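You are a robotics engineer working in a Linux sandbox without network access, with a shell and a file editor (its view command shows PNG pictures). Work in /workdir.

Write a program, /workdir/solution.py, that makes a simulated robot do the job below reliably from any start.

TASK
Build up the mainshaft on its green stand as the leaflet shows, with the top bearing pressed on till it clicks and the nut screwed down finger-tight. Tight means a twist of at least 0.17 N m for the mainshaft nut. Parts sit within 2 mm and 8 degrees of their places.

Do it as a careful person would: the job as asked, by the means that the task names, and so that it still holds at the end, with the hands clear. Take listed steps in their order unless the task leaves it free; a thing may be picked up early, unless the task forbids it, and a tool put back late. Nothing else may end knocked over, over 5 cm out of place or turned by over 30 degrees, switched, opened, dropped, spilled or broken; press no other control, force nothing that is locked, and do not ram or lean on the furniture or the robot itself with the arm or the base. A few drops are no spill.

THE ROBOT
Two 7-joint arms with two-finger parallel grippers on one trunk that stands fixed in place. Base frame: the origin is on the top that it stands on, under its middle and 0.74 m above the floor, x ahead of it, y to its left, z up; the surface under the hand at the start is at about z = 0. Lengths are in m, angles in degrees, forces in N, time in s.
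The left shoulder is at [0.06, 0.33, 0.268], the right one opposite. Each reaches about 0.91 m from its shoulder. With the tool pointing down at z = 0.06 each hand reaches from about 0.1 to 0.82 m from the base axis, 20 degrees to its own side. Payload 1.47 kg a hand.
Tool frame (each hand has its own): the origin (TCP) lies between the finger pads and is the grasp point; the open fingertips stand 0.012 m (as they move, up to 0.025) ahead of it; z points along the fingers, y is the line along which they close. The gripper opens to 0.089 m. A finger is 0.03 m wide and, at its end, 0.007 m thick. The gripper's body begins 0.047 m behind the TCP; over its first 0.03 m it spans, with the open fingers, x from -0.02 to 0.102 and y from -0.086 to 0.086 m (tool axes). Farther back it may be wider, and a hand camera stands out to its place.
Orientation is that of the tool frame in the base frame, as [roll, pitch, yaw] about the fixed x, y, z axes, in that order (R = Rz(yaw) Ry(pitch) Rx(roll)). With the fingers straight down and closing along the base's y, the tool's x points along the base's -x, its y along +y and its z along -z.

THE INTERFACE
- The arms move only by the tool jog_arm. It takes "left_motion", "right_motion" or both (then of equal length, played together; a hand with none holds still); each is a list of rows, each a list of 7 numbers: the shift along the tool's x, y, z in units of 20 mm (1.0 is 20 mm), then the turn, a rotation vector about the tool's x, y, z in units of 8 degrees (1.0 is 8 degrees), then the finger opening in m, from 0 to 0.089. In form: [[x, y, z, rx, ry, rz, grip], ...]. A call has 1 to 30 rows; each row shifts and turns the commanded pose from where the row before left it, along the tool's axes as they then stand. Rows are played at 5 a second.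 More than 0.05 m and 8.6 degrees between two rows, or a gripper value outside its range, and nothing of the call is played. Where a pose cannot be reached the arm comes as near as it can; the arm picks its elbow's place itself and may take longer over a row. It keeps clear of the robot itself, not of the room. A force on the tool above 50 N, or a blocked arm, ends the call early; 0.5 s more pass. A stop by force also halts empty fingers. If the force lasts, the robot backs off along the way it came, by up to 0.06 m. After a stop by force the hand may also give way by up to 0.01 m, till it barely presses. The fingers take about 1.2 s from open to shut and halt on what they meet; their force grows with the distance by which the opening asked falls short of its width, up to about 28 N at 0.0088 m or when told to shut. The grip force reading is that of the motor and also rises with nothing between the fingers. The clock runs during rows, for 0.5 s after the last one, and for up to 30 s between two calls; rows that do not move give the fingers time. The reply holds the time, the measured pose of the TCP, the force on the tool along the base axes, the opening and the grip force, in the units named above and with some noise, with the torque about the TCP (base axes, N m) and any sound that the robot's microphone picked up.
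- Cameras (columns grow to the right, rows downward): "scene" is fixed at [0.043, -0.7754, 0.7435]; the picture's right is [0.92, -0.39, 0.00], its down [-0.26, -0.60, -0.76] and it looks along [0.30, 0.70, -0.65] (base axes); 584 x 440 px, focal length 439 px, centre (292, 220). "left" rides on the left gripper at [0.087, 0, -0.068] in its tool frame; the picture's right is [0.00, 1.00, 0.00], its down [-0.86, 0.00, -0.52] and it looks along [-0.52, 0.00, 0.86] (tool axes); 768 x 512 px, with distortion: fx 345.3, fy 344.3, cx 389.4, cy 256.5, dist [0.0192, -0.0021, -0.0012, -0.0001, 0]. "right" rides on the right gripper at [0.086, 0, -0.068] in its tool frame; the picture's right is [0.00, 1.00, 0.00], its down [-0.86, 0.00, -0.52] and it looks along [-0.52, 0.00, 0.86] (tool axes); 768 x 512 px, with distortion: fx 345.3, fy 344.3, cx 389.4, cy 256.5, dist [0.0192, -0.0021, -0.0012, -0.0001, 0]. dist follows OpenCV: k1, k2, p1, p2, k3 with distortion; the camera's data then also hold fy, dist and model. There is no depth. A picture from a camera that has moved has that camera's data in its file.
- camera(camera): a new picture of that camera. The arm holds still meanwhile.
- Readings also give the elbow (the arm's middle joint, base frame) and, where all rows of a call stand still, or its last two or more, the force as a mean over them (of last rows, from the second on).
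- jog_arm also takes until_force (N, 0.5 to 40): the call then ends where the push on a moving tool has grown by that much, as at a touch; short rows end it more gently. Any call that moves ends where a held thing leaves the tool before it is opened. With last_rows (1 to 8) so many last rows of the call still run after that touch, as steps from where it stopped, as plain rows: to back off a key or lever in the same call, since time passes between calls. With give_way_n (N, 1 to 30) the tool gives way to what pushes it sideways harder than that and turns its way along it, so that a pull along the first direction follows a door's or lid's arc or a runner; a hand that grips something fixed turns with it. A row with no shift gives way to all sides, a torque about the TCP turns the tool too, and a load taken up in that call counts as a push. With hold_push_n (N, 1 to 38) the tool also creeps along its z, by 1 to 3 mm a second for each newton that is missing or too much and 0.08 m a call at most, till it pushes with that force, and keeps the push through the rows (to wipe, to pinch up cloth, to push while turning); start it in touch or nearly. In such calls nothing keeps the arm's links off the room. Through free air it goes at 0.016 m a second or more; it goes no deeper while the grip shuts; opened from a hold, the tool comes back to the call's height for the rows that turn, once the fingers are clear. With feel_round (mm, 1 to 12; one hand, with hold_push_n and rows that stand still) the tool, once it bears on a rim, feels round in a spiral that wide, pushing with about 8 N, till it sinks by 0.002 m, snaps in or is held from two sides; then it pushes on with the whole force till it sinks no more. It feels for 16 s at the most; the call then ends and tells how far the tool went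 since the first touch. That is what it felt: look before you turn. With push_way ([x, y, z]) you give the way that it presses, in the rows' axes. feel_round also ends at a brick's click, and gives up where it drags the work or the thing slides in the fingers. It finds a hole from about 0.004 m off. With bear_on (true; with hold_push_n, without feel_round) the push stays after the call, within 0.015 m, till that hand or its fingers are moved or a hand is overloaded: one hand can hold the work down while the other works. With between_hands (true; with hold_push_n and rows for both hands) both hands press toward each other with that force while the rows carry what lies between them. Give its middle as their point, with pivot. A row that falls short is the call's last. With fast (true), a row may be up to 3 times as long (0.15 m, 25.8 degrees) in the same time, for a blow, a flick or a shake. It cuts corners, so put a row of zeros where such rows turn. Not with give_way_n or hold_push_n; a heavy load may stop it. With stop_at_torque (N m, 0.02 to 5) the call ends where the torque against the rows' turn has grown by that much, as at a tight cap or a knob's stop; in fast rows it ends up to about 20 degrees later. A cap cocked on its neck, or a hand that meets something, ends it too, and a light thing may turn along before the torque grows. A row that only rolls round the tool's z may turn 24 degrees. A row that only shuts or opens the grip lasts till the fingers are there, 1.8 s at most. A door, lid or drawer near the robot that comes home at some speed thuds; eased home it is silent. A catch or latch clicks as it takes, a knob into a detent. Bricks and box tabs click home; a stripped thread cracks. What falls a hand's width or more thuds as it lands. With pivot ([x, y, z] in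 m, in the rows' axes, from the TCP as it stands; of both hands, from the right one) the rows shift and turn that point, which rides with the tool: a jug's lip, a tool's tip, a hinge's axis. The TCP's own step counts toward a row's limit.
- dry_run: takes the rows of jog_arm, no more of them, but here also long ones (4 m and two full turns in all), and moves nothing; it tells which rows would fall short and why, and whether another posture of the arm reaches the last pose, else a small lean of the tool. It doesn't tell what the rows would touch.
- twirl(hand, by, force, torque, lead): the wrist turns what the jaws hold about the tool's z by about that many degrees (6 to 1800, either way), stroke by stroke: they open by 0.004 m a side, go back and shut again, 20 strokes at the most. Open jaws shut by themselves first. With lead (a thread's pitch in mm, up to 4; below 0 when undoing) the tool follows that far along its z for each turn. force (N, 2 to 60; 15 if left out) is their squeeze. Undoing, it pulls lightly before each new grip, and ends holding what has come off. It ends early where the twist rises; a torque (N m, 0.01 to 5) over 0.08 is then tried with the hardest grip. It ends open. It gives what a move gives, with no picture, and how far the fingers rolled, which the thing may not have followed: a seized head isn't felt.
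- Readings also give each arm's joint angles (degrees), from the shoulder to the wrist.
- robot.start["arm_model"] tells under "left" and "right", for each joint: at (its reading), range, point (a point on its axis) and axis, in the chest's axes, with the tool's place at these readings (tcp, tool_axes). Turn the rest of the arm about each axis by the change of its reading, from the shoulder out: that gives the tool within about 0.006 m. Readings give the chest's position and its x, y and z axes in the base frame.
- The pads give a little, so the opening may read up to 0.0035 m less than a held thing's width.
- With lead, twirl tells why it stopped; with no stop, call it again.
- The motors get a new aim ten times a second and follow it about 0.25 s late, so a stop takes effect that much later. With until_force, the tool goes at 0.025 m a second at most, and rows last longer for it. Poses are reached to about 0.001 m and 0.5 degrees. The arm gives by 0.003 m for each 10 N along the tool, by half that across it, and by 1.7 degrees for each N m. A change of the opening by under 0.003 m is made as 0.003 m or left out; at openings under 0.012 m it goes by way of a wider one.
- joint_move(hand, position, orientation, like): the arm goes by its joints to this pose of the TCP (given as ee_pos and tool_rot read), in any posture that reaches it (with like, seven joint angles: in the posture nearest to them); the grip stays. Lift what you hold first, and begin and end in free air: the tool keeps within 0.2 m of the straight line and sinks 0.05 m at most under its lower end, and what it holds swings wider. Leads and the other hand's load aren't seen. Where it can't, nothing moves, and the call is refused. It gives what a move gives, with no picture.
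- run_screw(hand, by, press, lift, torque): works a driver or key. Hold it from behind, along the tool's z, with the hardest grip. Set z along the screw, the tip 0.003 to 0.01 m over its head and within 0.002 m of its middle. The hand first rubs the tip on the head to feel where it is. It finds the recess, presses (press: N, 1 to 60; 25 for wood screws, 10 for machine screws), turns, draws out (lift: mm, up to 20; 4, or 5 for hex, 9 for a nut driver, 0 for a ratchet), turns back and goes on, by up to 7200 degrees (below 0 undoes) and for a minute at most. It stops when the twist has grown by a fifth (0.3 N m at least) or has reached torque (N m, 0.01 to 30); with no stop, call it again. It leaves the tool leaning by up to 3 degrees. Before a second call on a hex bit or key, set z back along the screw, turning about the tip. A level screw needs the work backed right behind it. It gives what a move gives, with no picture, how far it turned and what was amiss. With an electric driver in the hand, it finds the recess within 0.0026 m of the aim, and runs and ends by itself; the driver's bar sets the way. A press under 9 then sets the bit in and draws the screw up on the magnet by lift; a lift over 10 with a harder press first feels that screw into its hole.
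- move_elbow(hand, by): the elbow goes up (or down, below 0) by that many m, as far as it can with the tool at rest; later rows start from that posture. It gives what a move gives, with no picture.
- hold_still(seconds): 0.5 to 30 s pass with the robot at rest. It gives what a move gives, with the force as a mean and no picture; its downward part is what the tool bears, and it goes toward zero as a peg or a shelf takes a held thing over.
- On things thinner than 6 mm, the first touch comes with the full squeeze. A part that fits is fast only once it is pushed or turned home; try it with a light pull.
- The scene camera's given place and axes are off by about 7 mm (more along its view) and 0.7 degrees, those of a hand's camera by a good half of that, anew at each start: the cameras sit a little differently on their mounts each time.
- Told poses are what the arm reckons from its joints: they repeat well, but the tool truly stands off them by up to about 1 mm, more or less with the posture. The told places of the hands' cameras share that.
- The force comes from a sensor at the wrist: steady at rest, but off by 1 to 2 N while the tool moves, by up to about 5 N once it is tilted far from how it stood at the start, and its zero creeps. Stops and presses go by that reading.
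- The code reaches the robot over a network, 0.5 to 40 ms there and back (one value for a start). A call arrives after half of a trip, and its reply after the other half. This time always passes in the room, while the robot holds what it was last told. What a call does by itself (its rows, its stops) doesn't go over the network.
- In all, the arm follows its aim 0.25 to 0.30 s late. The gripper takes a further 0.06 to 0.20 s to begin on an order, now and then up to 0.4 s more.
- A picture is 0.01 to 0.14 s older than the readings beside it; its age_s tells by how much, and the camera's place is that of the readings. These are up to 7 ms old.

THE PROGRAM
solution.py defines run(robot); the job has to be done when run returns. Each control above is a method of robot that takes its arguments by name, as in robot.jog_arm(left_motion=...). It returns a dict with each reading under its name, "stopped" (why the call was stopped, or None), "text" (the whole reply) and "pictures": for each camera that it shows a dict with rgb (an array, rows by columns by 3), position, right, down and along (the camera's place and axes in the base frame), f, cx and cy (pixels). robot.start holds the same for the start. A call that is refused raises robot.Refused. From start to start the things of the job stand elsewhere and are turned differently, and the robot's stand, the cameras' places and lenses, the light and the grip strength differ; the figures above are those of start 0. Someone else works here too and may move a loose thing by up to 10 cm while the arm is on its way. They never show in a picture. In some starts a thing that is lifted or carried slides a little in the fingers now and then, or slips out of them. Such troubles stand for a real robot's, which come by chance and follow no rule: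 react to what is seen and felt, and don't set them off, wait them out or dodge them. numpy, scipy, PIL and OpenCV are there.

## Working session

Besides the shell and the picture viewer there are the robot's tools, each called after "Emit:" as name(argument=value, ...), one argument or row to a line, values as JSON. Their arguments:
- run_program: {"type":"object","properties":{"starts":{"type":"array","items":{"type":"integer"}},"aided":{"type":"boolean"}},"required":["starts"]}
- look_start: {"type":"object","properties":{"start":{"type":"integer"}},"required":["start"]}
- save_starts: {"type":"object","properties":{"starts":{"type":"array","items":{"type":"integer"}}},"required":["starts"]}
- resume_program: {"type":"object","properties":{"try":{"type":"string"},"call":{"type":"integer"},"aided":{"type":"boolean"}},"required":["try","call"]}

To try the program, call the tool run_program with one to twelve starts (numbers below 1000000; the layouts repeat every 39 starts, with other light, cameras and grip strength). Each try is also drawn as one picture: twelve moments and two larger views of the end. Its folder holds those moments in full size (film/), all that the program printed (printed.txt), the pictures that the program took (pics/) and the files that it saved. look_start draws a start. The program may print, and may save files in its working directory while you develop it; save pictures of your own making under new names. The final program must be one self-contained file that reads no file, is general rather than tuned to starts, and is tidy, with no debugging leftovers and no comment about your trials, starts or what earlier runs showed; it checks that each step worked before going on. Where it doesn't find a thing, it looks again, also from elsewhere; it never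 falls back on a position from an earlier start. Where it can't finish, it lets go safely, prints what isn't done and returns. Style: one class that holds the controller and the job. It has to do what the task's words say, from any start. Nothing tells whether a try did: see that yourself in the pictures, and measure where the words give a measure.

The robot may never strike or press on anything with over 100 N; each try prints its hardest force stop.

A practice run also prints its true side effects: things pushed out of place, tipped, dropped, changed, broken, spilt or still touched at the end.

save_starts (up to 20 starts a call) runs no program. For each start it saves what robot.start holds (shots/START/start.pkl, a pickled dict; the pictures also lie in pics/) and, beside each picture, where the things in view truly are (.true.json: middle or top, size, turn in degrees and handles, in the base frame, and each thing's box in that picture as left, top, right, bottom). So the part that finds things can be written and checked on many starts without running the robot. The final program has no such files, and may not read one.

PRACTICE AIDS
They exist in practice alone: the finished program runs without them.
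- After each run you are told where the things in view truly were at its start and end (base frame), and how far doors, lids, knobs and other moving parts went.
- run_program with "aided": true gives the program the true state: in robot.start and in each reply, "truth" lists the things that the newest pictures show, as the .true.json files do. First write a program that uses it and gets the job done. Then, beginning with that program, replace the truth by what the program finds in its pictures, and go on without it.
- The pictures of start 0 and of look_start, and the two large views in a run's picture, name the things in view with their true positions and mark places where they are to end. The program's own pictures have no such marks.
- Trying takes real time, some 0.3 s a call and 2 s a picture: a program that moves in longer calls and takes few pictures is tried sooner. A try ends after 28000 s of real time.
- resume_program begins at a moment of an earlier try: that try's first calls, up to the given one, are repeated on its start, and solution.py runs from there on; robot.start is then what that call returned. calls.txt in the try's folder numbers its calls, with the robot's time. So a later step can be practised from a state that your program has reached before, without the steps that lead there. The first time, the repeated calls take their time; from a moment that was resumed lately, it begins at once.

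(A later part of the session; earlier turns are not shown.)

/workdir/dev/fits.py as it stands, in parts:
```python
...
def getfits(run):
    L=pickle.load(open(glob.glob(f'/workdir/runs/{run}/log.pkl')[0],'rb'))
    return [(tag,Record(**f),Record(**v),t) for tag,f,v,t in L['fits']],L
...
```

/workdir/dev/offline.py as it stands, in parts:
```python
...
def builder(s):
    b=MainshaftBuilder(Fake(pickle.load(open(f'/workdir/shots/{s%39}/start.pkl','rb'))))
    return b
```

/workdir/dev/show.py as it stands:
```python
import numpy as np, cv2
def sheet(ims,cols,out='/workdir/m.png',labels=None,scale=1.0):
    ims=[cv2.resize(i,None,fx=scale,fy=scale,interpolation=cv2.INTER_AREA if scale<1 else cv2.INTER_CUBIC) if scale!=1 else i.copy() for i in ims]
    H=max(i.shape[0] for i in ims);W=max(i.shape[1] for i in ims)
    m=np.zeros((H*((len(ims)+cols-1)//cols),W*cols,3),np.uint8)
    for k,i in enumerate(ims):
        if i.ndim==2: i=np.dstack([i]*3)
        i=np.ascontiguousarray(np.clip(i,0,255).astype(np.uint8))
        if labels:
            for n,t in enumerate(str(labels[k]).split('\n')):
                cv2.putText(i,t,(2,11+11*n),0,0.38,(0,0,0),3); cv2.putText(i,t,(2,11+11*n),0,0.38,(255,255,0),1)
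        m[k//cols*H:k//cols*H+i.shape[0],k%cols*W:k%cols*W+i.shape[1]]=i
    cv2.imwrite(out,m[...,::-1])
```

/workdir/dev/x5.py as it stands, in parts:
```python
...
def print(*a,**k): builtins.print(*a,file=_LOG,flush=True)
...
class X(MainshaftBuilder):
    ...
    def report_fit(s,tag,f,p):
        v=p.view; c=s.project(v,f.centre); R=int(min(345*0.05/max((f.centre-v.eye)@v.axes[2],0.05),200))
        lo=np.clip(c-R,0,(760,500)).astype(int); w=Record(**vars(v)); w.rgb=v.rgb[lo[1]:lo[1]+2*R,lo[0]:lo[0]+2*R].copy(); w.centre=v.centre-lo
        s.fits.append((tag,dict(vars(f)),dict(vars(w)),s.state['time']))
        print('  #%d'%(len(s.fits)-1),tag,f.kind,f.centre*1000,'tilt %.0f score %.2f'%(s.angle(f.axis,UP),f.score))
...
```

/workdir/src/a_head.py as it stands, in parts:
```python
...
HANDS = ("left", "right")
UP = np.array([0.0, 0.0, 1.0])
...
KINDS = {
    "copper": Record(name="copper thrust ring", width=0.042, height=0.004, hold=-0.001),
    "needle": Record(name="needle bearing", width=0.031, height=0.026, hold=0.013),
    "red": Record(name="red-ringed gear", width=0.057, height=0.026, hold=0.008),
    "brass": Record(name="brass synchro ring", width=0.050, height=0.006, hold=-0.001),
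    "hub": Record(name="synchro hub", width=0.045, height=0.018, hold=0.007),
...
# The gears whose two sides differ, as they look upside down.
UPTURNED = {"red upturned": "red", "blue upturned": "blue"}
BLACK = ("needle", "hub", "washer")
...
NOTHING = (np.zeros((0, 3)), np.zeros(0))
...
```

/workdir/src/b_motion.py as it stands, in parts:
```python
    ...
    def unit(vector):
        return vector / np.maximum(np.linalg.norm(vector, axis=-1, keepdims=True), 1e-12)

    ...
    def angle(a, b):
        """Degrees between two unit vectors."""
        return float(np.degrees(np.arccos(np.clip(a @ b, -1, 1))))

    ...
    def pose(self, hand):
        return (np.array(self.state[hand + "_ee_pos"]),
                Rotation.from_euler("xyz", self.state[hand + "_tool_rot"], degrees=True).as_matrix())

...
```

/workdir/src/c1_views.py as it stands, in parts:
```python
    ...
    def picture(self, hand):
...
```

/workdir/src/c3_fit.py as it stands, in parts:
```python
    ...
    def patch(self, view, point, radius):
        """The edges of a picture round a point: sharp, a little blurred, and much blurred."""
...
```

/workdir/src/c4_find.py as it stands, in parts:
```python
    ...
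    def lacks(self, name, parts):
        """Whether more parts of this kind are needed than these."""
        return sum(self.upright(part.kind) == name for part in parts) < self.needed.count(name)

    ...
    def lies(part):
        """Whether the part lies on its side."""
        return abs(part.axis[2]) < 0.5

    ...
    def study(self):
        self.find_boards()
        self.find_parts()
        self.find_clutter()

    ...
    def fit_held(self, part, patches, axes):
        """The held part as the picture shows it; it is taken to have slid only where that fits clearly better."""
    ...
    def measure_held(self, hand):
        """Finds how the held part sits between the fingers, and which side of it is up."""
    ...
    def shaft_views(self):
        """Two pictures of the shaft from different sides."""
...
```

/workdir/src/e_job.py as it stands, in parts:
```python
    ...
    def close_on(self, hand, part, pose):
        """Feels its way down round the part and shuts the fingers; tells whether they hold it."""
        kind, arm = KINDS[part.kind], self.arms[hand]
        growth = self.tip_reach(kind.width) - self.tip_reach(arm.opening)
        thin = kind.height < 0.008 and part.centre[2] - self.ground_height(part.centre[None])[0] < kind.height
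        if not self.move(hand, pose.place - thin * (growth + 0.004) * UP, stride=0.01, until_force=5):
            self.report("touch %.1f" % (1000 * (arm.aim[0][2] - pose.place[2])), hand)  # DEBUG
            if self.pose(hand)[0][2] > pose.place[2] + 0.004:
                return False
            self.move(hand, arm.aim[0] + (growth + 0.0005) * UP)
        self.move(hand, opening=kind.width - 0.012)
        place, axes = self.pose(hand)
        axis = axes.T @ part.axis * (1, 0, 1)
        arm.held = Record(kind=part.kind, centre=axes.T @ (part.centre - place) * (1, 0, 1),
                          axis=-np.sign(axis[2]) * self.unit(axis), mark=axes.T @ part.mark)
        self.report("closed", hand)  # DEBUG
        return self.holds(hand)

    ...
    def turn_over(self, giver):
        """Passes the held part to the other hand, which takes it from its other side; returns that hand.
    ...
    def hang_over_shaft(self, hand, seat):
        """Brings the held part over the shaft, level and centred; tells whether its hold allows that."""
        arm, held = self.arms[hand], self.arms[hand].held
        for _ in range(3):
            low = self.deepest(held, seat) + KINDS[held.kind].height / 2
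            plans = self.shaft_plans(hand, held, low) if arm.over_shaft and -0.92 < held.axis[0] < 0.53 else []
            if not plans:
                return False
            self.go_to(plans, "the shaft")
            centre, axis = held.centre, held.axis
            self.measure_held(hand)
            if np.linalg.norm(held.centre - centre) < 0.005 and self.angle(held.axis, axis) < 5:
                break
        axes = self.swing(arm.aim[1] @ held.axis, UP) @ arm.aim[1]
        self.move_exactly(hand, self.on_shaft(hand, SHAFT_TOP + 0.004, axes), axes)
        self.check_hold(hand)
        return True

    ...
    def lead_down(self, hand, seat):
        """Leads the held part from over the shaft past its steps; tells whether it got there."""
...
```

```bash
cd /workdir; cat src/c3_fit.py src/c4_find.py
```

```text
    # --------------------------------------------------------- fitting part shapes

    @staticmethod
    def edge_field(rgb, blur=0.6, faint=0.018):
        """Where an image has edges, and their direction as the cosine and sine of twice the angle."""
        smooth = cv2.GaussianBlur(rgb.astype(np.float32), (0, 0), blur)
        grey = smooth.mean(axis=2)
        dx, dy = (cv2.Scharr(1.8 * smooth - 0.8 * grey[..., None], -1, x, 1 - x, scale=1 / 32) for x in (1, 0))
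        xx, yy, xy = ((a * b).mean(axis=2) for a, b in ((dx, dx), (dy, dy), (dx, dy)))
        strongest = cv2.dilate(xx + yy, np.ones((2 * round(blur) + 1,) * 2))
        least = (faint * (grey + 10)) ** 2 / (blur + 0.4) + 2 * np.percentile((xx + yy)[::2, ::2], 35)
        return (np.dstack([xx - yy, 2 * xy]) / (strongest + least)[..., None]).astype(np.float32)

    def patch(self, view, point, radius):
        """The edges of a picture round a point: sharp, a little blurred, and much blurred."""
        scale = view.focal[0] / max((point - view.eye) @ view.axes[2], 0.04)
        middle, size = self.project(view, point), np.array(view.rgb.shape[1::-1])
        low = np.clip(middle - 1.4 * radius * scale, 0, size - 8).astype(int)
        high = np.clip(middle + 1.4 * radius * scale, low + 8, size).astype(int)
        rgb = view.rgb[low[1]:high[1], low[0]:high[0]]
        sharp, smooth = self.edge_field(rgb), self.edge_field(rgb, 0.4 + 0.0007 * scale)
        return Record(view=view, corner=low, scale=scale,
                      fields=(1.5 * cv2.GaussianBlur(sharp, (0, 0), 0.5), 1.15 * smooth,
                              0.5 * smooth + cv2.GaussianBlur(smooth, (0, 0), 0.001 * scale)))

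    @staticmethod
    def outline(kind, eye):
        """Points, directions and weights of the edges that show from the eye, from the part's middle."""
        rings, circles = (np.array(table, float) for table in SHAPES[kind])
        eye = eye * 1000 + (0, 0, rings[:, 3].max() / 2)
        around = np.tile(np.radians(np.arange(5, 360, 10)), len(circles))
        radius, height, weight = circles.repeat(36, axis=0).T
        facing = np.where((kind == "nut") & (radius > 10), (around // (np.pi / 3) + 0.5) * np.pi / 3, around)
        radius = radius / np.cos(around - facing)
        points = np.c_[radius * np.cos(around), radius * np.sin(around), height]
        ways = np.c_[-np.sin(facing), np.cos(facing), 0 * facing]
        _, wall, bottom, top = rings[0]
        aside = np.hypot(*eye[:2])
        sides = np.arctan2(eye[1], eye[0]) + np.arccos(min(wall / aside, 1)) * np.array([-1, 1])
        if kind == "nut":
            sides, wall = np.radians(np.arange(0, 360, 60)), wall / np.cos(np.pi / 6)
        lines = [(wall * np.cos(side), wall * np.sin(side), z) for side in sides for z in np.linspace(bottom, top, 9)[1::2]]
        points, ways = np.vstack([points, lines]), np.vstack([ways, np.tile(UP, (len(lines), 1))])
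        facing = abs(eye[2]) / np.linalg.norm(eye)
        weight = np.r_[weight * min(0.2 + 2.5 * facing, 1),
                       np.full(len(lines), (top - bottom) / 10 * np.sqrt(1 - facing ** 2))]
        rays = (eye - points) / np.linalg.norm(eye - points, axis=1, keepdims=True)
        ahead = points[:, None] + rays[:, None] * np.array([-1.5, 1, 2, 3, 5, 7, 10, 13, 17, 21, 25, 30])[:, None]
        out, up = np.hypot(ahead[..., :1], ahead[..., 1:2]), ahead[..., 2:]
        solid = ((out > rings[:, 0] + 0.2) & (out < rings[:, 1] - 0.2) & (up > rings[:, 2]) & (up < rings[:, 3])).any(axis=2)
        free, weight = ~solid[:, 1:].any(axis=1), weight * np.where(solid[:, 0] & (kind in BLACK), 0.4, 1)
        return (points[free] - (0, 0, rings[:, 3].max() / 2)) / 1000, ways[free], weight[free]

    @staticmethod
    def axes_of(part):
        return np.c_[part.mark, np.cross(part.axis, part.mark), part.axis]

    def agreement(self, part, patches, steps, level):
        """How well the pictures' edges follow the part's after each small shift and turn of the part.

        Also gives the quadratic form that tells how far a step moves the edges.
        """
        axes = self.axes_of(part)
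        total, weights, form = np.zeros(len(steps)), 0.0, np.zeros((6, 6))
        for patch in patches:
            view = patch.view
            points, ways, weight = self.outline(part.kind, (view.eye - part.centre) @ axes)
            arms, ways = points @ axes.T, ways @ axes.T
            shown = self.shows(view, part.centre + arms)
            arms, ways, weight = arms[shown], ways[shown], weight[shown]
            pixels = self.project(view, part.centre + arms + 1e-4 * np.eye(4, 3, -1)[:, None])
            slope = (pixels[1:] - pixels[0]).transpose(1, 2, 0) / 1e-4
            x, y = self.unit(np.einsum("nij,nj->ni", slope, ways)).T
            slope = np.concatenate([slope, np.cross(arms[:, None], slope)], axis=2)
            moved = (steps @ slope.reshape(-1, 6).T).reshape(len(steps), -1, 2) + (pixels[0] - patch.corner)
            wanted = weight[:, None] * np.c_[y * y - x * x, -2 * x * y]
            total += self.sample(patch.fields[level], moved).reshape(len(steps), -1) @ wanted.ravel()
            across = (slope[:, 0] * y[:, None] - slope[:, 1] * x[:, None]) / patch.scale
            form, weights = form + across.T @ (across * weight[:, None]), weights + weight.sum()
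        return total / max(weights, 25), form / max(weights, 25)

    def fit(self, part, patches, spread, frame=np.eye(3), rounds=9, tries=200):
        """The part, shifted and turned till its edges lie on those of the pictures, with their agreement.

        The spread tells how far off it may be along the frame's axes (m) and about them (radians).
        """
        part = Record(**vars(part))
        basis = np.kron(np.eye(2), frame.T) * np.array(spread)[:, None]
        gone, steps = np.zeros(6), self.random.standard_normal((3 * tries, 6))
        for size in 0.0007 * 0.7 ** np.arange(rounds):
            level = 2 if size > 0.0004 else int(size > 0.0002 or part.kind == "hub")
            steps[0] = 0
            scores, form = self.agreement(part, patches, steps @ basis, level)
            order = np.argsort(0.004 * ((gone + steps) ** 2).sum(axis=1) - scores)
            step, part.score = steps[order[0]], scores[order[0]]
            gone, turn = gone + step, Rotation.from_rotvec((step @ basis)[3:]).as_matrix()
            part.centre, part.axis, part.mark = part.centre + (step @ basis)[:3], turn @ part.axis, turn @ part.mark
            scatter = np.linalg.cholesky(np.linalg.inv(3 * np.eye(6) + basis @ form @ basis.T / size ** 2))
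            parents = steps[order[self.random.exponential(tries / 40, tries).astype(int) % tries]]
            steps = parents - step + self.random.standard_normal((tries, 6)) @ scatter.T * 0.7
        return part

    def best_patches(self, views, point, radius, most):
        """Patches of the pictures that show the place round a point best."""
        ring = point + radius * 0.6 * np.array([(0, 0, 0), (1, 0, 0), (0, 1, 0), (-1, 0, 0), (0, -1, 0)])
        worth = np.array([self.shows(view, ring).mean() ** 3 * self.unit(view.eye - point)[2] ** 2
                          / np.linalg.norm(view.eye - point) for view in views])
        return [self.patch(views[i], point, radius) for i in np.argsort(-worth)[:most] if worth[i] > 0.3 * worth.max()]

    # ------------------------------------------------------------- finding things

    def mosaic(self, views, points, measure):
        """What the measure gives for the pictures as they lie on a grid, averaged; and how well each cell is seen."""
        total, weights = 0.0, 0.0
        for view in views:
            flat, seen = self.from_above(view, view.rgb, points)
            weight = seen * np.maximum(self.unit(view.eye - points)[..., 2] - 0.55, 0) ** 2
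            if weight.any():
                total, weights = total + weight * measure(view, flat, seen), weights + weight
        return total / (weights + np.full(points.shape[:2], 0.01)), weights

    def find_boards(self):
        def wood(view, flat, _):
            return np.linalg.norm(self.tint(view, cv2.blur(flat, (2, 2)))[..., :2] - WOOD, axis=2) < 0.13

        points = self.bench_grid(0.002, BOARD)
        mask = cv2.morphologyEx((self.mosaic(self.views, points, wood)[0] > 0.5).astype(np.uint8),
                                cv2.MORPH_OPEN, np.ones((7, 7)))
        self.boards = []
        for outline in cv2.findContours(mask, cv2.RETR_EXTERNAL, cv2.CHAIN_APPROX_SIMPLE)[0]:
            (column, row), sides, angle = cv2.minAreaRect(outline)
            if min(sides) > 80:
                self.boards.append(Record(centre=points[0, 0, :2] + 0.002 * np.array([row, column]), yaw=-angle,
                                          half=0.001 * (np.array(sides[::-1]) + 1)))

    def round_places(self, points):
        """The places on the grid round which the pictures show circular edges, and how clearly; the best first."""
        x, y = np.meshgrid(*[np.arange(-16.0, 17)] * 2)
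        square = np.maximum(x * x + y * y, 1)
        rings = [np.exp(-(np.sqrt(square) - radius) ** 2) for radius in np.arange(4, 16, 1.25)]

        def roundness(view, flat, seen):
            field = self.edge_field(flat, faint=0.06) * seen[..., None]
            along, across = cv2.split(field)
            answers = [cv2.filter2D(along, -1, ring * (x * x - y * y) / square / ring.sum())
                       + cv2.filter2D(across, -1, ring * 2 * x * y / square / ring.sum()) for ring in rings]
            return cv2.dilate(np.linalg.norm(np.maximum(answers, 0), axis=0), np.ones((3, 3)))

        votes = cv2.GaussianBlur(self.mosaic(self.views, points, roundness)[0], (0, 0), 1.5)
        peaks = (votes == cv2.dilate(votes, np.ones((11, 11)))) & (votes > 0.15)
        return sorted(zip(points[peaks], votes[peaks]), key=lambda pair: -pair[1])

    def miscolour(self, part, patches):
        """How far the colour of the part's top is from that of its kind; a glint may have paled it."""
        radius, height, red, blue, darkest, brightest = FACES[part.kind]
        around = np.radians(np.arange(0, 360, 15))[:, None]
        ring = (part.centre + (height / 1000 - KINDS[part.kind].height / 2) * part.axis
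                + radius / 1000 * (np.cos(around) * part.mark + np.sin(around) * np.cross(part.axis, part.mark)))
        if self.lies(part):
            ring, red, blue, darkest, brightest = part.centre + 0.2 * (ring - ring.mean(axis=0)), 0, 0, -3, 1
        tints = np.array([np.median(self.tint(p.view, self.sample(p.view.rgb, self.project(p.view, ring))), axis=0)
                          for p in patches])
        paled = np.linspace(0, 1.15, 24)
        allowed = paled >= np.interp(tints[:, 2:], (-0.1, 0.5), (0.65, 0))
        off = np.linalg.norm(tints[:, None, :2] - paled[:, None] * (red, blue), axis=2) + 9 * ~allowed
        glint = 0.7 if len(patches) < 3 else 0
        return (max(np.median(off.min(axis=1)) - 0.08, 0) + 0.5 * max(darkest - np.median(tints[:, 2]), 0)
                + 0.5 * max(tints[:, 2].min() - brightest - glint, 0))

    def judged(self, part, patches):
        """The part with its score lessened where its colour or its height over the ground is amiss."""
        kind = KINDS[part.kind]
        lowest = part.centre[2] - (kind.height * abs(part.axis[2]) + kind.width * np.hypot(*part.axis[:2])) / 2
        afloat = max(lowest - self.ground_height(part.centre[None])[0] - 0.004 - PEDESTAL * (kind.height < 0.008), -0.005 - lowest, 0)
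        part.raw = part.score, self.miscolour(part, patches), afloat  # DEBUG
        part.score = part.score - 40 * afloat - self.miscolour(part, patches)
        return part

    def guesses(self, views, place, kinds):
        """The likeliest fits of parts of these kinds that stand or lean at the place."""
        patches = self.best_patches(views, place, 0.042, 5)
        ground, found = self.ground_height(place[None])[0], []
        for name in kinds if patches else ():
            kind = KINDS[name]
            middle = np.r_[place[:2], ground + kind.height / 2 + 0.007 * (kind.height < 0.008)]
            part = Record(kind=name, centre=middle, axis=UP, mark=np.array([1.0, 0, 0]))
            part = self.fit(part, patches[:3], (0.003, 0.003, 0.002, 0.12, 0.12, 0.3), rounds=4, tries=120)
            found.append(self.judged(part, patches))
        return [self.refit(part, patches, ((0.002, 0.1), (0.003, 0.25)))
                for part in sorted(found, key=lambda part: -part.score)[:4] if part.score > 0.2]

    def lying_guesses(self, views, place, kinds):
        """The likeliest fits of parts of these kinds that lie on their side at the place."""
        patches, found = self.best_patches(views, place, 0.042, 5), []
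        for name in kinds if len(patches) > 1 else ():
            middle = np.r_[place[:2], self.ground_height(place[None])[0] + KINDS[name].width / 2]
            starts = [self.fit(Record(kind=name, centre=middle, axis=axes[:, 0], mark=axes[:, 1]), patches[:3],
                               (0.006, 0.006, 0.001, 0.4, 0.03, 0.2), axes, rounds=4, tries=300)
                      for axes in (self.turn(UP, yaw) for yaw in range(0, 360, 30))]
            found.append(self.refit(max(starts, key=lambda part: part.score), patches, ((0.002, 0.1),)))
        return found

    def refit(self, part, patches, doubts):
        """The best of several fits, one for each doubt about the part's place (m) and lean (radians)."""
        fits = [self.fit(part, patches, (shift, shift, shift, lean, lean, 0.25), self.axes_of(part))
                for shift, lean in doubts]
        return max((self.judged(fit, patches) for fit in fits), key=lambda fit: fit.score)

    def merit(self, part, roundness):
        """How likely a fit is a real part: less so on the leaflet, by the bench's other work, or where none was."""
        ahead, aside = np.abs(part.centre[:2] - self.stand)
        astray = aside > 0.46 or (part.centre[0] > self.stand[0] and ahead > 0.21 and aside < 0.25)
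        refuted = sum(kind == part.kind and np.linalg.norm(place - part.centre) < 0.02 for kind, place in self.refuted)
        fallen = self.lies(part) or part.kind in UPTURNED
        return part.score + 0.5 * min(roundness, 0.7) - 0.25 * astray - 0.15 * fallen - 0.15 * refuted

    def find_parts(self):
        """Finds the parts that are still needed in the pictures of the bench."""
        places = [(place, roundness) for place, roundness in self.round_places(self.bench_grid(0.002, 0.022))
                  if np.linalg.norm(place[:2] - self.stand) > 0.036]
        guesses, self.parts = [], []
        for turn, (guess, more) in enumerate([(self.guesses, 8)] * 3 + [(self.lying_guesses, 20)]):
            sure = [part for part in self.parts if part.score > 0.62 - 0.12 * (part.kind == "hub")]
            kinds = [name for name in dict.fromkeys(self.needed) if self.lacks(name, sure)]
            kinds += [name for name in UPTURNED if turn == 2 and UPTURNED[name] in kinds]
            for place, roundness in places[:len(self.needed) + more]:
                if self.stands_apart(place, sure):
                    guesses += [(self.merit(part, roundness), part) for part in guess(self.views, place, kinds)]
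            self.parts = []
            for merit, part in sorted(guesses, key=lambda pair: -pair[0]):
                if (merit > 0.45 and self.stands_apart(part.centre, self.parts)
                        and self.lacks(self.upright(part.kind), self.parts)):
                    self.parts.append(part)
        for part in self.parts:
            self.set_level(part)

    @staticmethod
    def upright(name):
        return UPTURNED.get(name, name)

    def lacks(self, name, parts):
        """Whether more parts of this kind are needed than these."""
        return sum(self.upright(part.kind) == name for part in parts) < self.needed.count(name)

    @staticmethod
    def lies(part):
        """Whether the part lies on its side."""
        return abs(part.axis[2]) < 0.5

    @staticmethod
    def stands_apart(place, parts):
        return all(np.linalg.norm((place - part.centre)[:2]) > KINDS[part.kind].width / 2 + 0.005 for part in parts)

    def set_level(self, part, eye=None):
        """Takes a part that hardly leans as level, and as resting on the ground or the pedestal just under it."""
        if self.angle(part.axis, UP) < 7:
            part.axis, part.mark = UP, self.unit(part.mark * (1, 1, 0))
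            ground, height = self.ground_height(part.centre[None])[0], KINDS[part.kind].height
            errors = np.array([0, ground, BOARD + PEDESTAL * (height < 0.008)]) + height / 2 - part.centre[2]
            error, ray = errors[np.argmin(np.abs(errors))], UP if eye is None else eye - part.centre
            part.centre = part.centre + (abs(error) < 0.0035) * error * ray / ray[2]

    def find_clutter(self):
        """Marks what else stands on the bench, and the bare places on which a part can be put down."""
        def strange(view, flat, _):
            tint = self.tint(view, flat)
            rough = cv2.blur(np.abs(tint[..., 2] - cv2.blur(tint[..., 2], (3, 3))), (3, 3))
            return (np.linalg.norm(tint[..., :2] - on_board[..., None] * WOOD, axis=2) > 0.12) | (rough > 0.06)

        points = self.bench_grid(0.004, 0.012)
        on_board = self.ground_height(points) > 0
        odd, weights = self.mosaic(self.views, points, strange)
        known = np.minimum(self.room_distance(points), self.post_distance(points, self.part_posts()))
        edges = cv2.morphologyEx(on_board.astype(np.uint8), cv2.MORPH_GRADIENT, np.ones((9, 9))) > 0
        on_plate = (np.abs(points[..., :2] - self.stand) < 0.06).all(axis=-1)
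        other = ndimage.binary_opening((odd > 0.6) & (known > 0.015) & ~edges & ~on_plate, np.ones((2, 2)))
        spots = points[::2, ::2][other[::2, ::2]]
        self.clutter = np.c_[spots[:, :2], np.tile((0.005, 0.085), (len(spots), 1))]
        room = 0.004 * ndimage.distance_transform_edt(np.pad((odd < 0.4) & (weights > 0.05) & ~edges & ~on_plate, 1))
        self.bare = points[::6, ::6][room[1:-1:6, 1:-1:6] > 0.042]
        self.dbg = odd, other, room[1:-1, 1:-1] > 0.042  # DEBUG

    def locate_shaft(self, hand, views):
        """Finds the shaft's tip as this arm reckons it, in its pictures from all sides."""
        tip = Record(kind="tip", centre=np.r_[self.stand, SHAFT_TOP - 0.01], axis=UP, mark=np.array([1.0, 0, 0]))
        patches = [self.patch(Record(**{**vars(view), "blockers": NOTHING}), tip.centre, 0.035) for view in views]
        fits = [self.fit(tip, patches, (0.006, 0.006, 0.0007, 1e-4, 1e-4, 1e-4), tries=300) for _ in range(4)]
        tip = max(fits, key=lambda fit: fit.score)
        print("tip", hand, (tip.centre * 1000).round(1), [round(f.score, 2) for f in fits])  # DEBUG
        if tip.score < 0.33:
            self.arms[hand].grey = None
            raise RuntimeError("the shaft's tip was not found")
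        self.arms[hand].shaft = self.arms[hand].tip = self.stand = tip.centre[:2]
        self.arms[hand].over_shaft = True

    def survey(self):
        """Looks the bench over with both hands; a hand that does so for the first time also checks its camera."""
        if self.stand is None:
            self.find_stand()
        height, self.views = self.random.uniform(0.24, 0.3) if self.views else 0.3, []
        cells = self.bench_grid(0.03, 0.015)[2:-1, 1:-1].reshape(-1, 3)
        for hand, arm in sorted(self.arms.items(), key=lambda item: self.parked(item[0])):
            self.park(HANDS[hand == "left"])
            circle = self.circle_shaft(hand) if arm.grey is None else []
            views = circle + self.look_over(hand, cells[cells[:, 1] * arm.side < 0.04], height, 8)
            if arm.grey is None and len(views) > 2:
                self.calibrate(hand, views, len(circle))
                if circle:
                    self.locate_shaft(hand, circle)
            self.views += views if arm.grey is not None else []
        self.study()
        self.surveyed = True

    def study(self):
        self.find_boards()
        self.find_parts()
        self.find_clutter()

    def sight(self, hand, part, doubts):
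        """Takes a close picture of a part and sets its pose right; a view along its axis doesn't tell its lean."""
        patch = self.patch(self.picture(hand), part.centre, 0.055)
        lean = 0.01 if abs(self.unit(patch.view.eye - part.centre) @ part.axis) > 0.92 else 0.3
        fit = self.refit(part, [patch], [(doubt, min(60 * doubt, lean)) for doubt in doubts])
        self.report_fit("sight", fit, patch)  # DEBUG
        if fit.score < 0.42 - 0.08 * (part.kind == "hub" or self.lies(part)):
            self.refuted.append((part.kind, part.centre))
            raise RuntimeError(f"the {KINDS[part.kind].name} is not where it was seen")
        self.set_level(fit, patch.view.eye)
        vars(part).update(vars(fit))

    def fit_held(self, part, patches, axes):
        """The held part as the picture shows it; it is taken to have slid only where that fits clearly better."""
        near, *far = [self.fit(part, patches, (shift, 0.0004, shift, 0.008, lean, 0.02), axes)
                      for shift, lean in ((0.001, 0.03), (0.003, 0.1), (0.006, 0.2), (0.006, 0.2), (0.008, 0.4))]
        far = max(far, key=lambda fit: fit.score)
        ray = self.unit(near.centre - patches[0].view.eye)
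        near.centre = near.centre + 0.5 * ray * (ray @ (part.centre - near.centre))
        far.far = " FAR"  # DEBUG
        return far if far.score > near.score + 0.06 else near

    def measure_held(self, hand):
        """Finds how the held part sits between the fingers, and which side of it is up."""
        held, (place, axes) = self.arms[hand].held, self.pose(hand)
        view, centre = self.picture(hand), place + axes @ held.centre
        view.blockers = NOTHING
        patches = [self.patch(view, centre, 0.045)]
        fits = [self.fit_held(Record(kind=name, centre=centre, axis=axes @ held.axis, mark=axes @ held.mark), patches, axes)
                for name in KINDS if self.upright(name) == self.upright(held.kind)]
        fit = max(fits, key=lambda fit: fit.score - self.miscolour(fit, patches) + 0.1 * (fit.kind == held.kind))
        self.report_fit("held" + getattr(fit, "far", ""), fit, patches[0])  # DEBUG
        if len(fits) > 1: print("     sides", [(f.kind, round(f.score, 2), round(self.miscolour(f, patches), 2)) for f in fits])  # DEBUG
        if fit.score < 0.3:
            raise RuntimeError(f"the {KINDS[held.kind].name} does not sit well in the fingers")
        held.kind, held.centre, held.mark = fit.kind, axes.T @ (fit.centre - place) * (1, 0, 1), axes.T @ fit.mark
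        held.axis = self.unit(axes.T @ fit.axis * (1, abs(axes[:, 1] @ fit.axis) > 0.06, 1))

    def shaft_views(self):
        """Two pictures of the shaft from different sides."""
        hand = min((hand for hand in HANDS if self.arms[hand].over_shaft), key=self.parked)
        arm, views = self.arms[hand], []
        self.park(HANDS[hand == "left"])
        wrist = np.clip(self.joints(hand)[6], -150, 150) + self.random.uniform(-10, 10)
        for angle in wrist - np.sign(wrist) * np.array([0, 130, 65]):
            if len(views) < 2 and self.travel(hand, np.r_[arm.watch[:6], angle]):
                views.append(self.picture(hand))
        if not views:
            raise RuntimeError("the shaft cannot be looked at")
        heights = np.arange(0.06, SHAFT_TOP - 0.005, 0.004)
        for view in views:
            view.blockers = np.array([(*arm.tip, z) for z in heights]), np.where(heights < SPLINE_TOP, 0.012, 0.0075)
        return views

    def find_on_shaft(self, name, seat):
        """The part of this kind as it is seen on the shaft, at its seat or stuck above it."""
        kind, views, fits = KINDS[name], self.shaft_views(), []
        tip = self.arms[views[0].hand].tip
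        play = SHAPES[name][0][0][0] / 1000 - 0.012
        starts = [(seat, 0.0006, 0.03)] + [(z, 0.001, 0.06) for z in np.arange(seat + 0.004, SHAFT_TOP + 0.004, 0.007)]
        starts += [(seat + rise, play / 2, 0.25) for rise in np.arange(0.003, 0.032, 0.002) if play > 0.002]
        for underside, shift, lean in starts:
            part = Record(kind=name, centre=np.r_[tip, underside + kind.height / 2], axis=UP, mark=np.array([1.0, 0, 0]))
            patches = [self.patch(view, part.centre, 0.045) for view in views]
            fit = self.fit(part, patches, (shift, shift, 0.003, lean, lean, 0.3), rounds=7, tries=100 + round(600 * lean))
            fit.score -= self.miscolour(fit, patches) + 100 * max(seat + kind.height / 2 - 0.003 - fit.centre[2], 0)
            fit.aside = fit.centre[:2] - tip
            fits.append(fit)
        self.dbg = fits  # DEBUG
        best = max(fits, key=lambda fit: fit.score + 0.04 * (fit is fits[0]))
        for view in views: self.report_fit("on shaft %.1f %.1f/%.2f" % (1000 * (best.centre[2] - kind.height / 2 - seat), 1000 * np.linalg.norm(best.aside), fits[0].score), best, self.patch(view, best.centre, 0.04))  # DEBUG
        return best

    def sits(self, part, height):
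        """Whether a part on the shaft is level and centred, with its underside no higher than this."""
        return (part.centre[2] - KINDS[part.kind].height / 2 < height + 0.0028 and np.linalg.norm(part.aside) < 0.0025
                and self.angle(part.axis, UP) < 7)
```

```bash
cd /workdir; cat t.py; echo ------; cat dev/x4.py; echo ------; cat dev/x5_tail.py; echo -----; cat dev/mk.py; cat dev/offline.py; cat dev/fits.py
```

```text
import sys; sys.path.insert(0,'/workdir/dev')
from fits import *
import os
from multiprocessing import Pool
def one(d):
    b=builder(0); F,L=getfits(os.path.basename(d)); out=[]
    for h in HANDS: b.arms[h].grey=L['surveys'][0]['arms'][h]['grey']
    for tag,f,v,t in F:
        if tag.startswith('held') and f.kind in ('red','blue') and abs(f.axis[2])>0.7:
            P=[b.patch(v,f.centre,0.045)]; axes=v.told[1].T@GAZE; r=[]
            for k in (f.kind,f.kind+' upturned'):
                g=b.fit_held(Record(kind=k,centre=f.centre,axis=f.axis,mark=f.mark),P,axes); r+=[g.score,b.miscolour(g,P)]
            out.append((f.kind,d[-3:],*r))
    return out
R=sum(Pool(6).map(one,sorted(glob.glob('runs/029_*')+glob.glob('runs/032_*')+glob.glob('runs/033_*'))),[])
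for k in ('red','blue'):
    A=[r for r in R if r[0]==k]; A.sort(key=lambda r:r[2]-r[3]-r[4]+r[5])
    print(k,len(A)); [print('  ',r[1],np.round(r[2:],2)) for r in A[:5]]
------


# ---- logged job
import pickle, time, builtins
_LOG=open('log.txt','w')
def print(*a,**k): builtins.print(*a,file=_LOG,flush=True)
np.set_printoptions(suppress=True,precision=1,linewidth=220)
class X(MainshaftBuilder):
    def report(s,tag,h):
        r=s.state; st=r['stopped']
        if st: st='TOUCH' if 'as much as was asked' in st else st
        ex=[l for l in r['text'].split('\n') if not any(l.startswith(k) for k in ('time','left_','right_','chest','left joints','right joints','stopped','hardest','stops so'))]
        print(' ',tag,h[0],' '.join('%.1f'%(v*1000) for v in r[h+'_ee_pos']),st or '','F',r[h+'_force'],r[h+'_torque'][2],'w',r[h+'_gripper_width'],r[h+'_grasp_force'],ex or '')
    def peek(s,h):
        if 'truth' not in s.robot.start: return
        import sys,os; sys.path.insert(0,'/workdir/dev'); import truth as TR
        S=TR.shaft(int(os.getcwd().split('start')[-1])); held=s.arms[h].held; p,R=s.pose(h)
        T=[t for t in s.robot.camera(camera=h)['truth'] if TR.SHORT.get(t['name'])==held.kind and t['centre'][2]>0.06 and abs(t['centre'][2]-p[2])<0.05]
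        for t in T:
            d=np.r_[np.array(t['centre'][:2])-S,t['centre'][2]-(p+R@held.centre)[2]]*1000
            print('     PEEK',held.kind,h[0],'off',d,'tool xy',(R.T@(d*(1,1,0)))[:2],'tilt',t['tilt'],'yaw',t['yaw'])
    def note(s,r):
        if r['stopped'] and 'as much as was asked' not in r['stopped']: print('  STOP',r['time'],r['stopped'])
        h=[l for l in r['text'].splitlines() if l.startswith('heard')]
        if h: print('  ',h,r['time'])
        return MainshaftBuilder.note(s,r)
    def report_fit(s,tag,f,p):
        v=p.view; c=s.project(v,f.centre); R=int(min(345*0.05/max((f.centre-v.eye)@v.axes[2],0.05),200))
        lo=np.clip(c-R,0,(760,500)).astype(int); w=Record(**vars(v)); w.rgb=v.rgb[lo[1]:lo[1]+2*R,lo[0]:lo[0]+2*R].copy(); w.centre=v.centre-lo
        s.fits.append((tag,dict(vars(f)),dict(vars(w)),s.state['time']))
        print('  #%d'%(len(s.fits)-1),tag,f.kind,f.centre*1000,'tilt %.0f score %.2f'%(s.angle(f.axis,UP),f.score))
    def study(s):
        s.surveys.append(dict(views=[dict(vars(v)) for v in s.views],stand=s.stand,needed=list(s.needed),stack_top=s.stack_top,arms={h:dict(mount=a.mount,grey=a.grey,shaft=a.shaft,over_shaft=a.over_shaft) for h,a in s.arms.items()}))
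        MainshaftBuilder.study(s)
        print('survey',len(s.views),'views',s.state['time'],{h:(a.over_shaft,a.mount*1000) for h,a in s.arms.items()},len(s.boards),'boards')
        print('  '+'; '.join('%s %.0f %.0f %.0f t%.0f %.2f'%(p.kind,*p.centre*1000,s.angle(p.axis,UP),p.score) for p in s.parts))
    def measure_held(s,h):
        held=s.arms[h].held; a,b=held.centre,held.axis
        MainshaftBuilder.measure_held(s,h)
        print('     held',a*1000,'->',held.centre*1000,'pitch %.1f -> %.1f'%tuple(np.degrees(np.arctan2(-v[0],-v[2])) for v in (b,held.axis)))
    def checkpoint(s,tag):
        d={k:v for k,v in vars(s).items() if k not in('robot','views','fits','surveys','dbg','state')}
        d['arms']={h:dict(vars(a),held=a.held and vars(a.held)) for h,a in s.arms.items()}; d['parts']=[vars(p) for p in s.parts]; d['boards']=[vars(p) for p in s.boards]
        pickle.dump(d,open('ck_%07.1f_%s.pkl'%(s.state['time'],tag),'wb'))
    def do_step(s,name,seat):
        s.checkpoint('step_'+name); return MainshaftBuilder.do_step(s,name,seat)
    def lead_down(s,h,seat):
        s.checkpoint('lead_'+s.arms[h].held.kind); return MainshaftBuilder.lead_down(s,h,seat)
def restore(robot,f,cls=None):
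    x=(cls or X).__new__(cls or X); d=pickle.load(open(f,'rb')); vars(x).update(d); x.robot=robot; x.state=robot.start; x.views=[]; x.fits=[]; x.surveys=[]
    x.arms={h:Record(**dict(a,held=a['held'] and Record(**a['held']))) for h,a in d['arms'].items()}; x.parts=[Record(**p) for p in d['parts']]; x.boards=[Record(**p) for p in d['boards']]
    return x
def run(robot):
    x=X(robot); x.fits=[]; x.surveys=[]; t0=time.time()
    try: x.build()
    finally:
        print('real',round(time.time()-t0),'sim',x.state['time'])
        pickle.dump(dict(fits=x.fits,surveys=x.surveys[:3]),open('log.pkl','wb'))
        builtins.print('needed',x.needed)
------

def run(robot):
    import glob
    def truth(x,h,tag):
        r=robot.camera(camera=h)
        for t in r.get('truth',[]):
            if t['tilt']>30 or t['centre'][2]>0.19: print('   TRUE',tag,t['name'],t['centre'],'tilt',t['tilt'])
    t=robot.start['time']; name='needle' if t<300 else 'bearing' if t<800 else 'nut'
    x=restore(robot,sorted(glob.glob('/workdir/runs/032_start125/ck_*step_%s.pkl'%name))[0])
    for h,a in x.arms.items(): a.aim=x.pose(h)
    try:
        if name=='needle':
            for k in ('red','blue'):
                h=x.turn_over(x.fetch(k)); x.put_down(h)
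            x.surveyed=False
        else:
            KINDS['nut'].hold=0.0065
            h=x.fetch(name); KINDS['nut'].hold=0.003
            h=x.turn_over(h); x.put_down(h); truth(x,h,'down')
        x.build(); truth(x,'scene','end')
    finally: pickle.dump(dict(fits=x.fits,surveys=x.surveys[:3]),open('log.pkl','wb'))
-----
import sys,os,re
src=''.join(open(f'/workdir/src/{f}').read() for f in sorted(os.listdir('/workdir/src')) if f.endswith('.py'))
if sys.argv[1]=='final':
    src=''.join(l for l in src.splitlines(True) if '# DEBUG' not in l)
else:
    src=src.replace('\ndef run(robot)','\ndef plain_run(robot)')+open(f'/workdir/dev/{sys.argv[1]}.py').read()
compile(src,'solution.py','exec')
open('/workdir/solution.py','w').write(src); print(len(src.splitlines()),'lines')
import sys,pickle,types,time; sys.path.insert(0,'/workdir/dev')
import numpy as np
from truth import *
src=''.join(open(f'/workdir/src/{f}').read() for f in sorted(__import__('os').listdir('/workdir/src')) if f.endswith('.py'))
exec(compile(src,'src','exec'),globals())
class Fake:
    class Refused(Exception): pass
    def __init__(s,st): s.start=st
def truth_part(t):
    return Record(kind=SHORT[t['name']],centre=np.array(t['centre']),axis=UP.copy(),mark=np.array([np.cos(np.radians(t['yaw'])),np.sin(np.radians(t['yaw'])),0]),tilt=t['tilt'])
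def builder(s):
    b=MainshaftBuilder(Fake(pickle.load(open(f'/workdir/shots/{s%39}/start.pkl','rb'))))
    return b
import sys; sys.path.insert(0,'/workdir/dev')
from sv import *
from show import sheet
def getfits(run):
    L=pickle.load(open(glob.glob(f'/workdir/runs/{run}/log.pkl')[0],'rb'))
    return [(tag,Record(**f),Record(**v),t) for tag,f,v,t in L['fits']],L
if __name__=='__main__':
    b=builder(0); ims=[];labs=[]
    for arg in sys.argv[1:]:
        run,ids=arg.split(':'); F,_=getfits(run)
        for i in (range(len(F)) if ids=='all' else [k for k in range(len(F)) if ids in F[k][0]+' '+F[k][1].kind] if not ids[0].isdigit() else map(int,ids.split(','))):
            tag,f,v,t=F[i]; ims.append(draw(b,f,Record(view=v),220,R=min(v.rgb.shape[0]/2,345*1.0*max(KINDS[f.kind].width,0.036)/((f.centre-v.eye)@v.axes[2])))); labs.append('%s #%d %s %s\n%.2f z%.1f t%.0f'%(run.split('start')[-1],i,tag,f.kind,f.score,f.centre[2]*1000,b.angle(f.axis,UP)))
    sheet(ims,6,labels=labs)
```

```bash
cd /workdir; python - <<'E'
import re
def sub(f,a,b):
    s=open(f).read(); assert s.count(a)==1,(f,a,s.count(a)); open(f,'w').write(s.replace(a,b))
sub('src/a_head.py','UPTURNED = {"red upturned": "red", "blue upturned": "blue"}','UPTURNED = {"red": "red upturned", "blue": "blue upturned"}')
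sub('src/c4_find.py','fallen = self.lies(part) or part.kind in UPTURNED','fallen = self.lies(part) or part.kind in UPTURNED.values()')
sub('src/c4_find.py','kinds += [name for name in UPTURNED if turn == 2 and UPTURNED[name] in kinds]','kinds += [UPTURNED[name] for name in UPTURNED if turn == 2 and self.lacks(name, self.parts)]')
sub('src/c4_find.py','        return UPTURNED.get(name, name)','        return name.split()[0]')
s=open('src/c4_find.py').read()
a=s.index('    def fit_held('); b=s.index('    def shaft_views(')
s=s[:a]+'''    def measure_held(self, hand):
        """Finds how the held part sits between the fingers; it has slid only where that fits clearly better."""
        held, (place, axes) = self.arms[hand].held, self.pose(hand)
        part = Record(kind=held.kind, centre=place + axes @ held.centre, axis=axes @ held.axis, mark=axes @ held.mark)
        view = self.picture(hand)
        view.blockers = NOTHING
        patches = [self.patch(view, part.centre, 0.045)]
        near, *far = [self.fit(part, patches, (shift, 0.0004, shift, 0.008, lean, 0.02), axes)
                      for shift, lean in ((0.001, 0.03), (0.003, 0.1), (0.006, 0.2), (0.006, 0.2), (0.008, 0.4))]
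        ray = self.unit(near.centre - view.eye)
        near.centre = near.centre + 0.5 * ray * (ray @ (part.centre - near.centre))
        fit = max([near] + far, key=lambda fit: fit.score + 0.06 * (fit is near))
        self.report_fit("held" + " FAR" * (fit is not near), fit, patches[0])  # DEBUG
        if fit.score < 0.3:
            raise RuntimeError(f"the {KINDS[held.kind].name} does not sit well in the fingers")
        held.centre, held.mark = axes.T @ (fit.centre - place) * (1, 0, 1), axes.T @ fit.mark
        held.axis = self.unit(axes.T @ fit.axis * (1, abs(axes[:, 1] @ fit.axis) > 0.06, 1))

'''+s[b:]
open('src/c4_find.py','w').write(s)
sub('src/e_job.py','''        arm.held = Record(kind=part.kind, centre=axes.T @ (part.centre - place) * (1, 0, 1),
''','''        arm.held = Record(kind=UPTURNED.get(part.kind, part.kind) if axis[2] > 0 else part.kind,
                          centre=axes.T @ (part.centre - place) * (1, 0, 1),
''')
sub('src/e_job.py','''        for _ in range(3):
            if self.arms[hand].held.kind in UPTURNED:
                hand = self.turn_over(hand)
            if not self.hang_over_shaft(hand, seat):
                break
            if self.arms[hand].held.kind not in UPTURNED and self.lead_down(hand, seat):
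''','''        if self.arms[hand].held.kind in UPTURNED.values():
            hand = self.turn_over(hand)
        for _ in range(3):
            if not self.hang_over_shaft(hand, seat):
                break
            if self.lead_down(hand, seat):
''')
E
cat dev/sv.py; ls runs | tail -8
```

```text
import glob
from offline import *
def load(s,run=None):
    f=sorted(glob.glob(f'/workdir/runs/{run or "*"}_start{s}/survey.pkl'))[-1]
    d=pickle.load(open(f,'rb'))
    b=builder(s); b.stand=d['stand']; b.views=d['views']
    T={}
    for v in b.views:
        for t in v.truth or []: T[(t['name'],tuple(np.round(t['centre'],3)))]=t
    for t in things(s): T[(t['name'],tuple(np.round(t['centre'],3)))]=t
    b.truth=list(T.values())
    return b
import os
def calibrated(s,run=None):
    f=sorted(glob.glob(f'/workdir/runs/{run or "*"}_start{s}/survey.pkl'))[-1].replace('survey.pkl','mounts.pkl')
    b=load(s,run)
    if not os.path.exists(f):
        for h in HANDS:
            V=sorted([v for v in b.views if v.hand==h],key=lambda v:v.tag!='circle'); n=sum(v.tag=='circle' for v in V)
            if V: b.calibrate(h,V,n if '017_' not in f else 0)
        pickle.dump({h:b.arms[h].mount for h in HANDS},open(f,'wb'))
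    for h,m in pickle.load(open(f,'rb')).items(): b.arms[h].mount=m
    for h in HANDS:
        V=[v for v in b.views if v.hand==h]
        if V: b.arms[h].grey=b.bench_grey(V)
    for v in b.views: v.eye,v.axes=b.mounted(v,b.arms[v.hand].mount)
    return b
def draw(b,part,patch,size=200,R=None):
    v=patch.view; axes=np.c_[part.mark,np.cross(part.axis,part.mark),part.axis]
    c=b.project(v,part.centre); R=R or 345*0.75*max(KINDS[part.kind].width,0.03)/((part.centre-v.eye)@v.axes[2])+6
    k=size/(2*R); M=np.array([[k,0,size/2-k*c[0]],[0,k,size/2-k*c[1]]])
    im=cv2.warpAffine(v.rgb,M,(size,size),flags=cv2.INTER_CUBIC)
    P,_,w=b.outline(part.kind,(v.eye-part.centre)@axes)
    for p in b.project(v,part.centre+P@axes.T): cv2.circle(im,tuple(np.round((p-c)*k+size/2).astype(int).tolist()),0,(255,0,255),2)
    return im
def closeups(b,f):
    out=[]
    for e in pickle.load(open(f,'rb')):
        shot=e['pic']
        v=Record(hand=e['hand'],rgb=np.asarray(shot['rgb']),told=(np.array(shot["position"]), np.array([shot["right"], shot["down"], shot["along"]])),focal=np.array([shot["f"], shot["fy"]]), centre=np.array([shot["cx"], shot["cy"]]),dist=np.array(shot["dist"]),blockers=(np.zeros((0,3)),np.zeros(0)),e=e)
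        v.eye,v.axes=b.mounted(v,b.arms[v.hand].mount); out.append(v)
    return out
033_start149
033_start151
033_start153
033_start154
033_start155
034_start148
035_start125
036_start125
```

```bash
cd /workdir; cat > t.py <<'E'
import sys; sys.path.insert(0,'/workdir/dev')
from fits import *
F,L=getfits(sys.argv[1])
for S in L['surveys']:
    b=builder(int(sys.argv[1].split('start')[1])); b.stand=S['stand']; b.needed=S['needed']; b.stack_top=S['stack_top']; b.views=[Record(**v) for v in S['views']]
    for h in HANDS: vars(b.arms[h]).update(S['arms'][h])
    for rep in range(3):
        b.refuted=[] if rep==0 else b.refuted+[(p.kind,p.centre) for p in b.parts if p.kind in('red','blue') and p.score<0.5]
        t=time.time(); b.study()
        print(len(b.views),round(time.time()-t),'; '.join('%s %.0f %.0f %.0f t%.0f %.2f'%(p.kind,*p.centre*1000,b.angle(p.axis,UP),p.score) for p in b.parts if p.kind.split()[0] in('red','blue') or p.score<0.6), len(b.parts),len(b.needed))
E
python t.py 035_start125; cat runs/035_start125/log.txt | cut -c1-200 | head -60
```

```text
16 14 red upturned 372 76 22 t0 0.84; hub 11 -140 9 t0 0.58; blue 264 314 33 t92 0.48 14 14
16 16 red upturned 372 76 22 t0 0.84; hub 11 -140 9 t0 0.58; blue 85 -75 9 t7 0.46 14 14
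16 13 red upturned 372 76 22 t0 0.84; blue upturned 84 -74 12 t0 0.74; hub 11 -140 9 t0 0.58 14 14
== red
plan right 315 -28 0.018 1.51 [ 80.  14.  -6. 124.  26.  27. -85.]
  #0 sight red [185.7 214.1  19.2] tilt 15 score 1.09
  #1 sight red [185.9 214.2  19.5] tilt 15 score 1.11
  closed r 183.9 212.2 36.8  F [-1.1, 0.9, 0.0] -0.02 w 0.0567 27.9 
  at handover l 299.9 16.0 419.7  F [0.1, -0.1, -0.3] -0.01 w 0.0827 0.0 
  handed l 299.8 15.9 419.7  F [0.1, 0.3, -0.3] -0.06 w 0.0571 28.3 
   TRUE held red-ringed gear [0.3, 0.132, 0.42] tilt 89
  #2 held red [299.8 132.7 420.2] tilt 90 score 0.30
     held [-0.   0.  16.4] -> [-0.4  0.  15. ] pitch 0.0 -> -0.5
  put down pitch -1 l 372.1 75.9 36.8 TOUCH F [-0.1, -0.4, 0.2] -0.01 w 0.0567 27.9 
== blue
plan right 165 0 0.018 0.03 [-12. -12.  -0. 148.   0.  44.   3.]
  #3 sight blue [ 411.6 -402.2   22.8] tilt 1 score 1.13
  #4 sight blue [ 411.7 -402.1   22.2] tilt 0 score 1.11
  closed r 411.0 -401.9 45.2  F [0.8, -0.3, 0.1] 0.0 w 0.0521 27.9 
refused right [ -6.  -18.3   0.2 145.  -19.5  22.2  -3. ] [ 12.  -8.   0. 146. -81. -82. -19.] it found no way there; nothing moved
jogged [ 24.3  -8.4 -12.4 146.4 -82.1 -80.8 -19.1] None
  at handover l 300.3 23.3 420.4  F [-0.1, -0.2, -0.3] 0.01 w 0.0773 0.0 
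  handed l 300.2 23.8 420.4  F [-1.2, 1.4, 0.2] 0.03 w 0.0504 27.9 
   TRUE held red-ringed gear [0.372, 0.075, 0.022] tilt 180
   TRUE held blue-ringed gear [0.3, 0.13, 0.419] tilt 90
  #5 held FAR blue [296.  122.1 413. ] tilt 88 score 0.42
     held [-0.   0.  23.8] -> [-7.4  0.  32.2] pitch 0.0 -> -2.2
  put down pitch -2 l 84.9 -73.5 39.4  F [-0.1, -0.3, 0.4] 0.0 w 0.0504 28.5 
== yellow
plan right 210 0 0.018 0.24 [ 36.   6.  -0. 131.   0.  43.   6.]
  #6 sight yellow [422.2 -65.6  10.2] tilt 2 score 1.06
  #7 sight yellow [421.1 -66.4   8.1] tilt 1 score 1.03
  closed r 420.6 -66.9 28.7  F [-0.1, 0.4, -0.3] -0.02 w 0.046 28.0 
refused right [ 32.4   5.9   3.9 131.2  -0.7  43.    6.9] [ 32.   2.   2. 134. -41. -18.  -6.] it found no way there; nothing moved
jogged [ 30.3   1.8   3.6 134.6 -40.6 -18.3  -6. ] None
  at handover l 299.8 20.3 419.9  F [0.0, 0.0, -0.4] 0.02 w 0.0729 0.0 
  handed l 299.5 20.3 420.0  F [-1.5, 0.0, 0.6] 0.03 w 0.046 28.0 
  #8 held yellow [299.3 132.3 420. ] tilt 90 score 0.91
     held [-0.   0.  20.6] -> [-0.3  0.  19.7] pitch 0.0 -> -0.2
  put down pitch -0 l 84.1 -140.9 28.6 TOUCH F [0.3, -0.8, 0.3] 0.0 w 0.046 27.9 
== green
plan left 120 0 0.018 0.28 [ 77.  10.  -0. 126.   0.  44.  17.]
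  #9 sight green [ 167.7 -131.9    8.4] tilt 1 score 0.91
  #10 sight green [ 167.  -132.1    8.9] tilt 1 score 0.97
  closed l 166.2 -131.0 27.6  F [-0.3, -0.5, 0.8] -0.01 w 0.0397 27.6 
refused left [ 45.5 -15.6  -0.3 136.3 -39.6  -2.2  -1.9] [ 12.  -8.   0. 146. -81. -82. -19.] it found no way there; nothing moved
jogged [ 32.4  -8.7 -19.6 146.3 -82.1 -79.1 -19. ] None
  at handover r 299.5 -20.2 419.8  F [-2.6, 4.0, 0.5] -0.4 w 0.0655 0.1 
  handed r 299.1 -20.2 420.0  F [-4.5, 3.6, 1.5] -0.34 w 0.0397 27.9 
  #11 held green [ 299.9 -129.8  420.1] tilt 90 score 0.99
     held [-0.   0.  20.4] -> [ 0.5 -0.  20.9] pitch 0.0 -> -0.4
  put down pitch -0 r 395.8 -260.0 36.8 TOUCH F [-0.7, -0.1, 0.5] -0.01 w 0.0397 27.7 
== hub
plan right 255 -28 0.018 1.99 [ -52.  -41.  -26.  170.   -0.   71. -144.]
  #12 sight hub [ 153.2 -426.6    5.7] tilt 0 score 0.64
  #13 sight hub [ 153.2 -426.9    7.2] tilt 0 score 0.70
  closed r 151.4 -431.5 30.3  F [-0.7, 1.0, 0.4] -0.05 w 0.0447 28.3 
  at handover l 298.9 21.4 419.9  F [0.3, -0.2, 0.0] -0.04 w 0.0712 0.2 
  handed l 300.3 22.5 419.5  F [1.0, 0.4, -0.2] -0.02 w 0.0447 28.2 
  #14 held hub [300.3 129.5 420.7] tilt 90 score 0.47
     held [-0.   0.  21.3] -> [ 0.   0.  21.4] pitch 0.0 -> 1.0
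no way False left [ 96.   9.  -0. 126.   1.  45.  94.]
no way False left [ 96.   9.   0. 125.  -1.  46. -63.]
```

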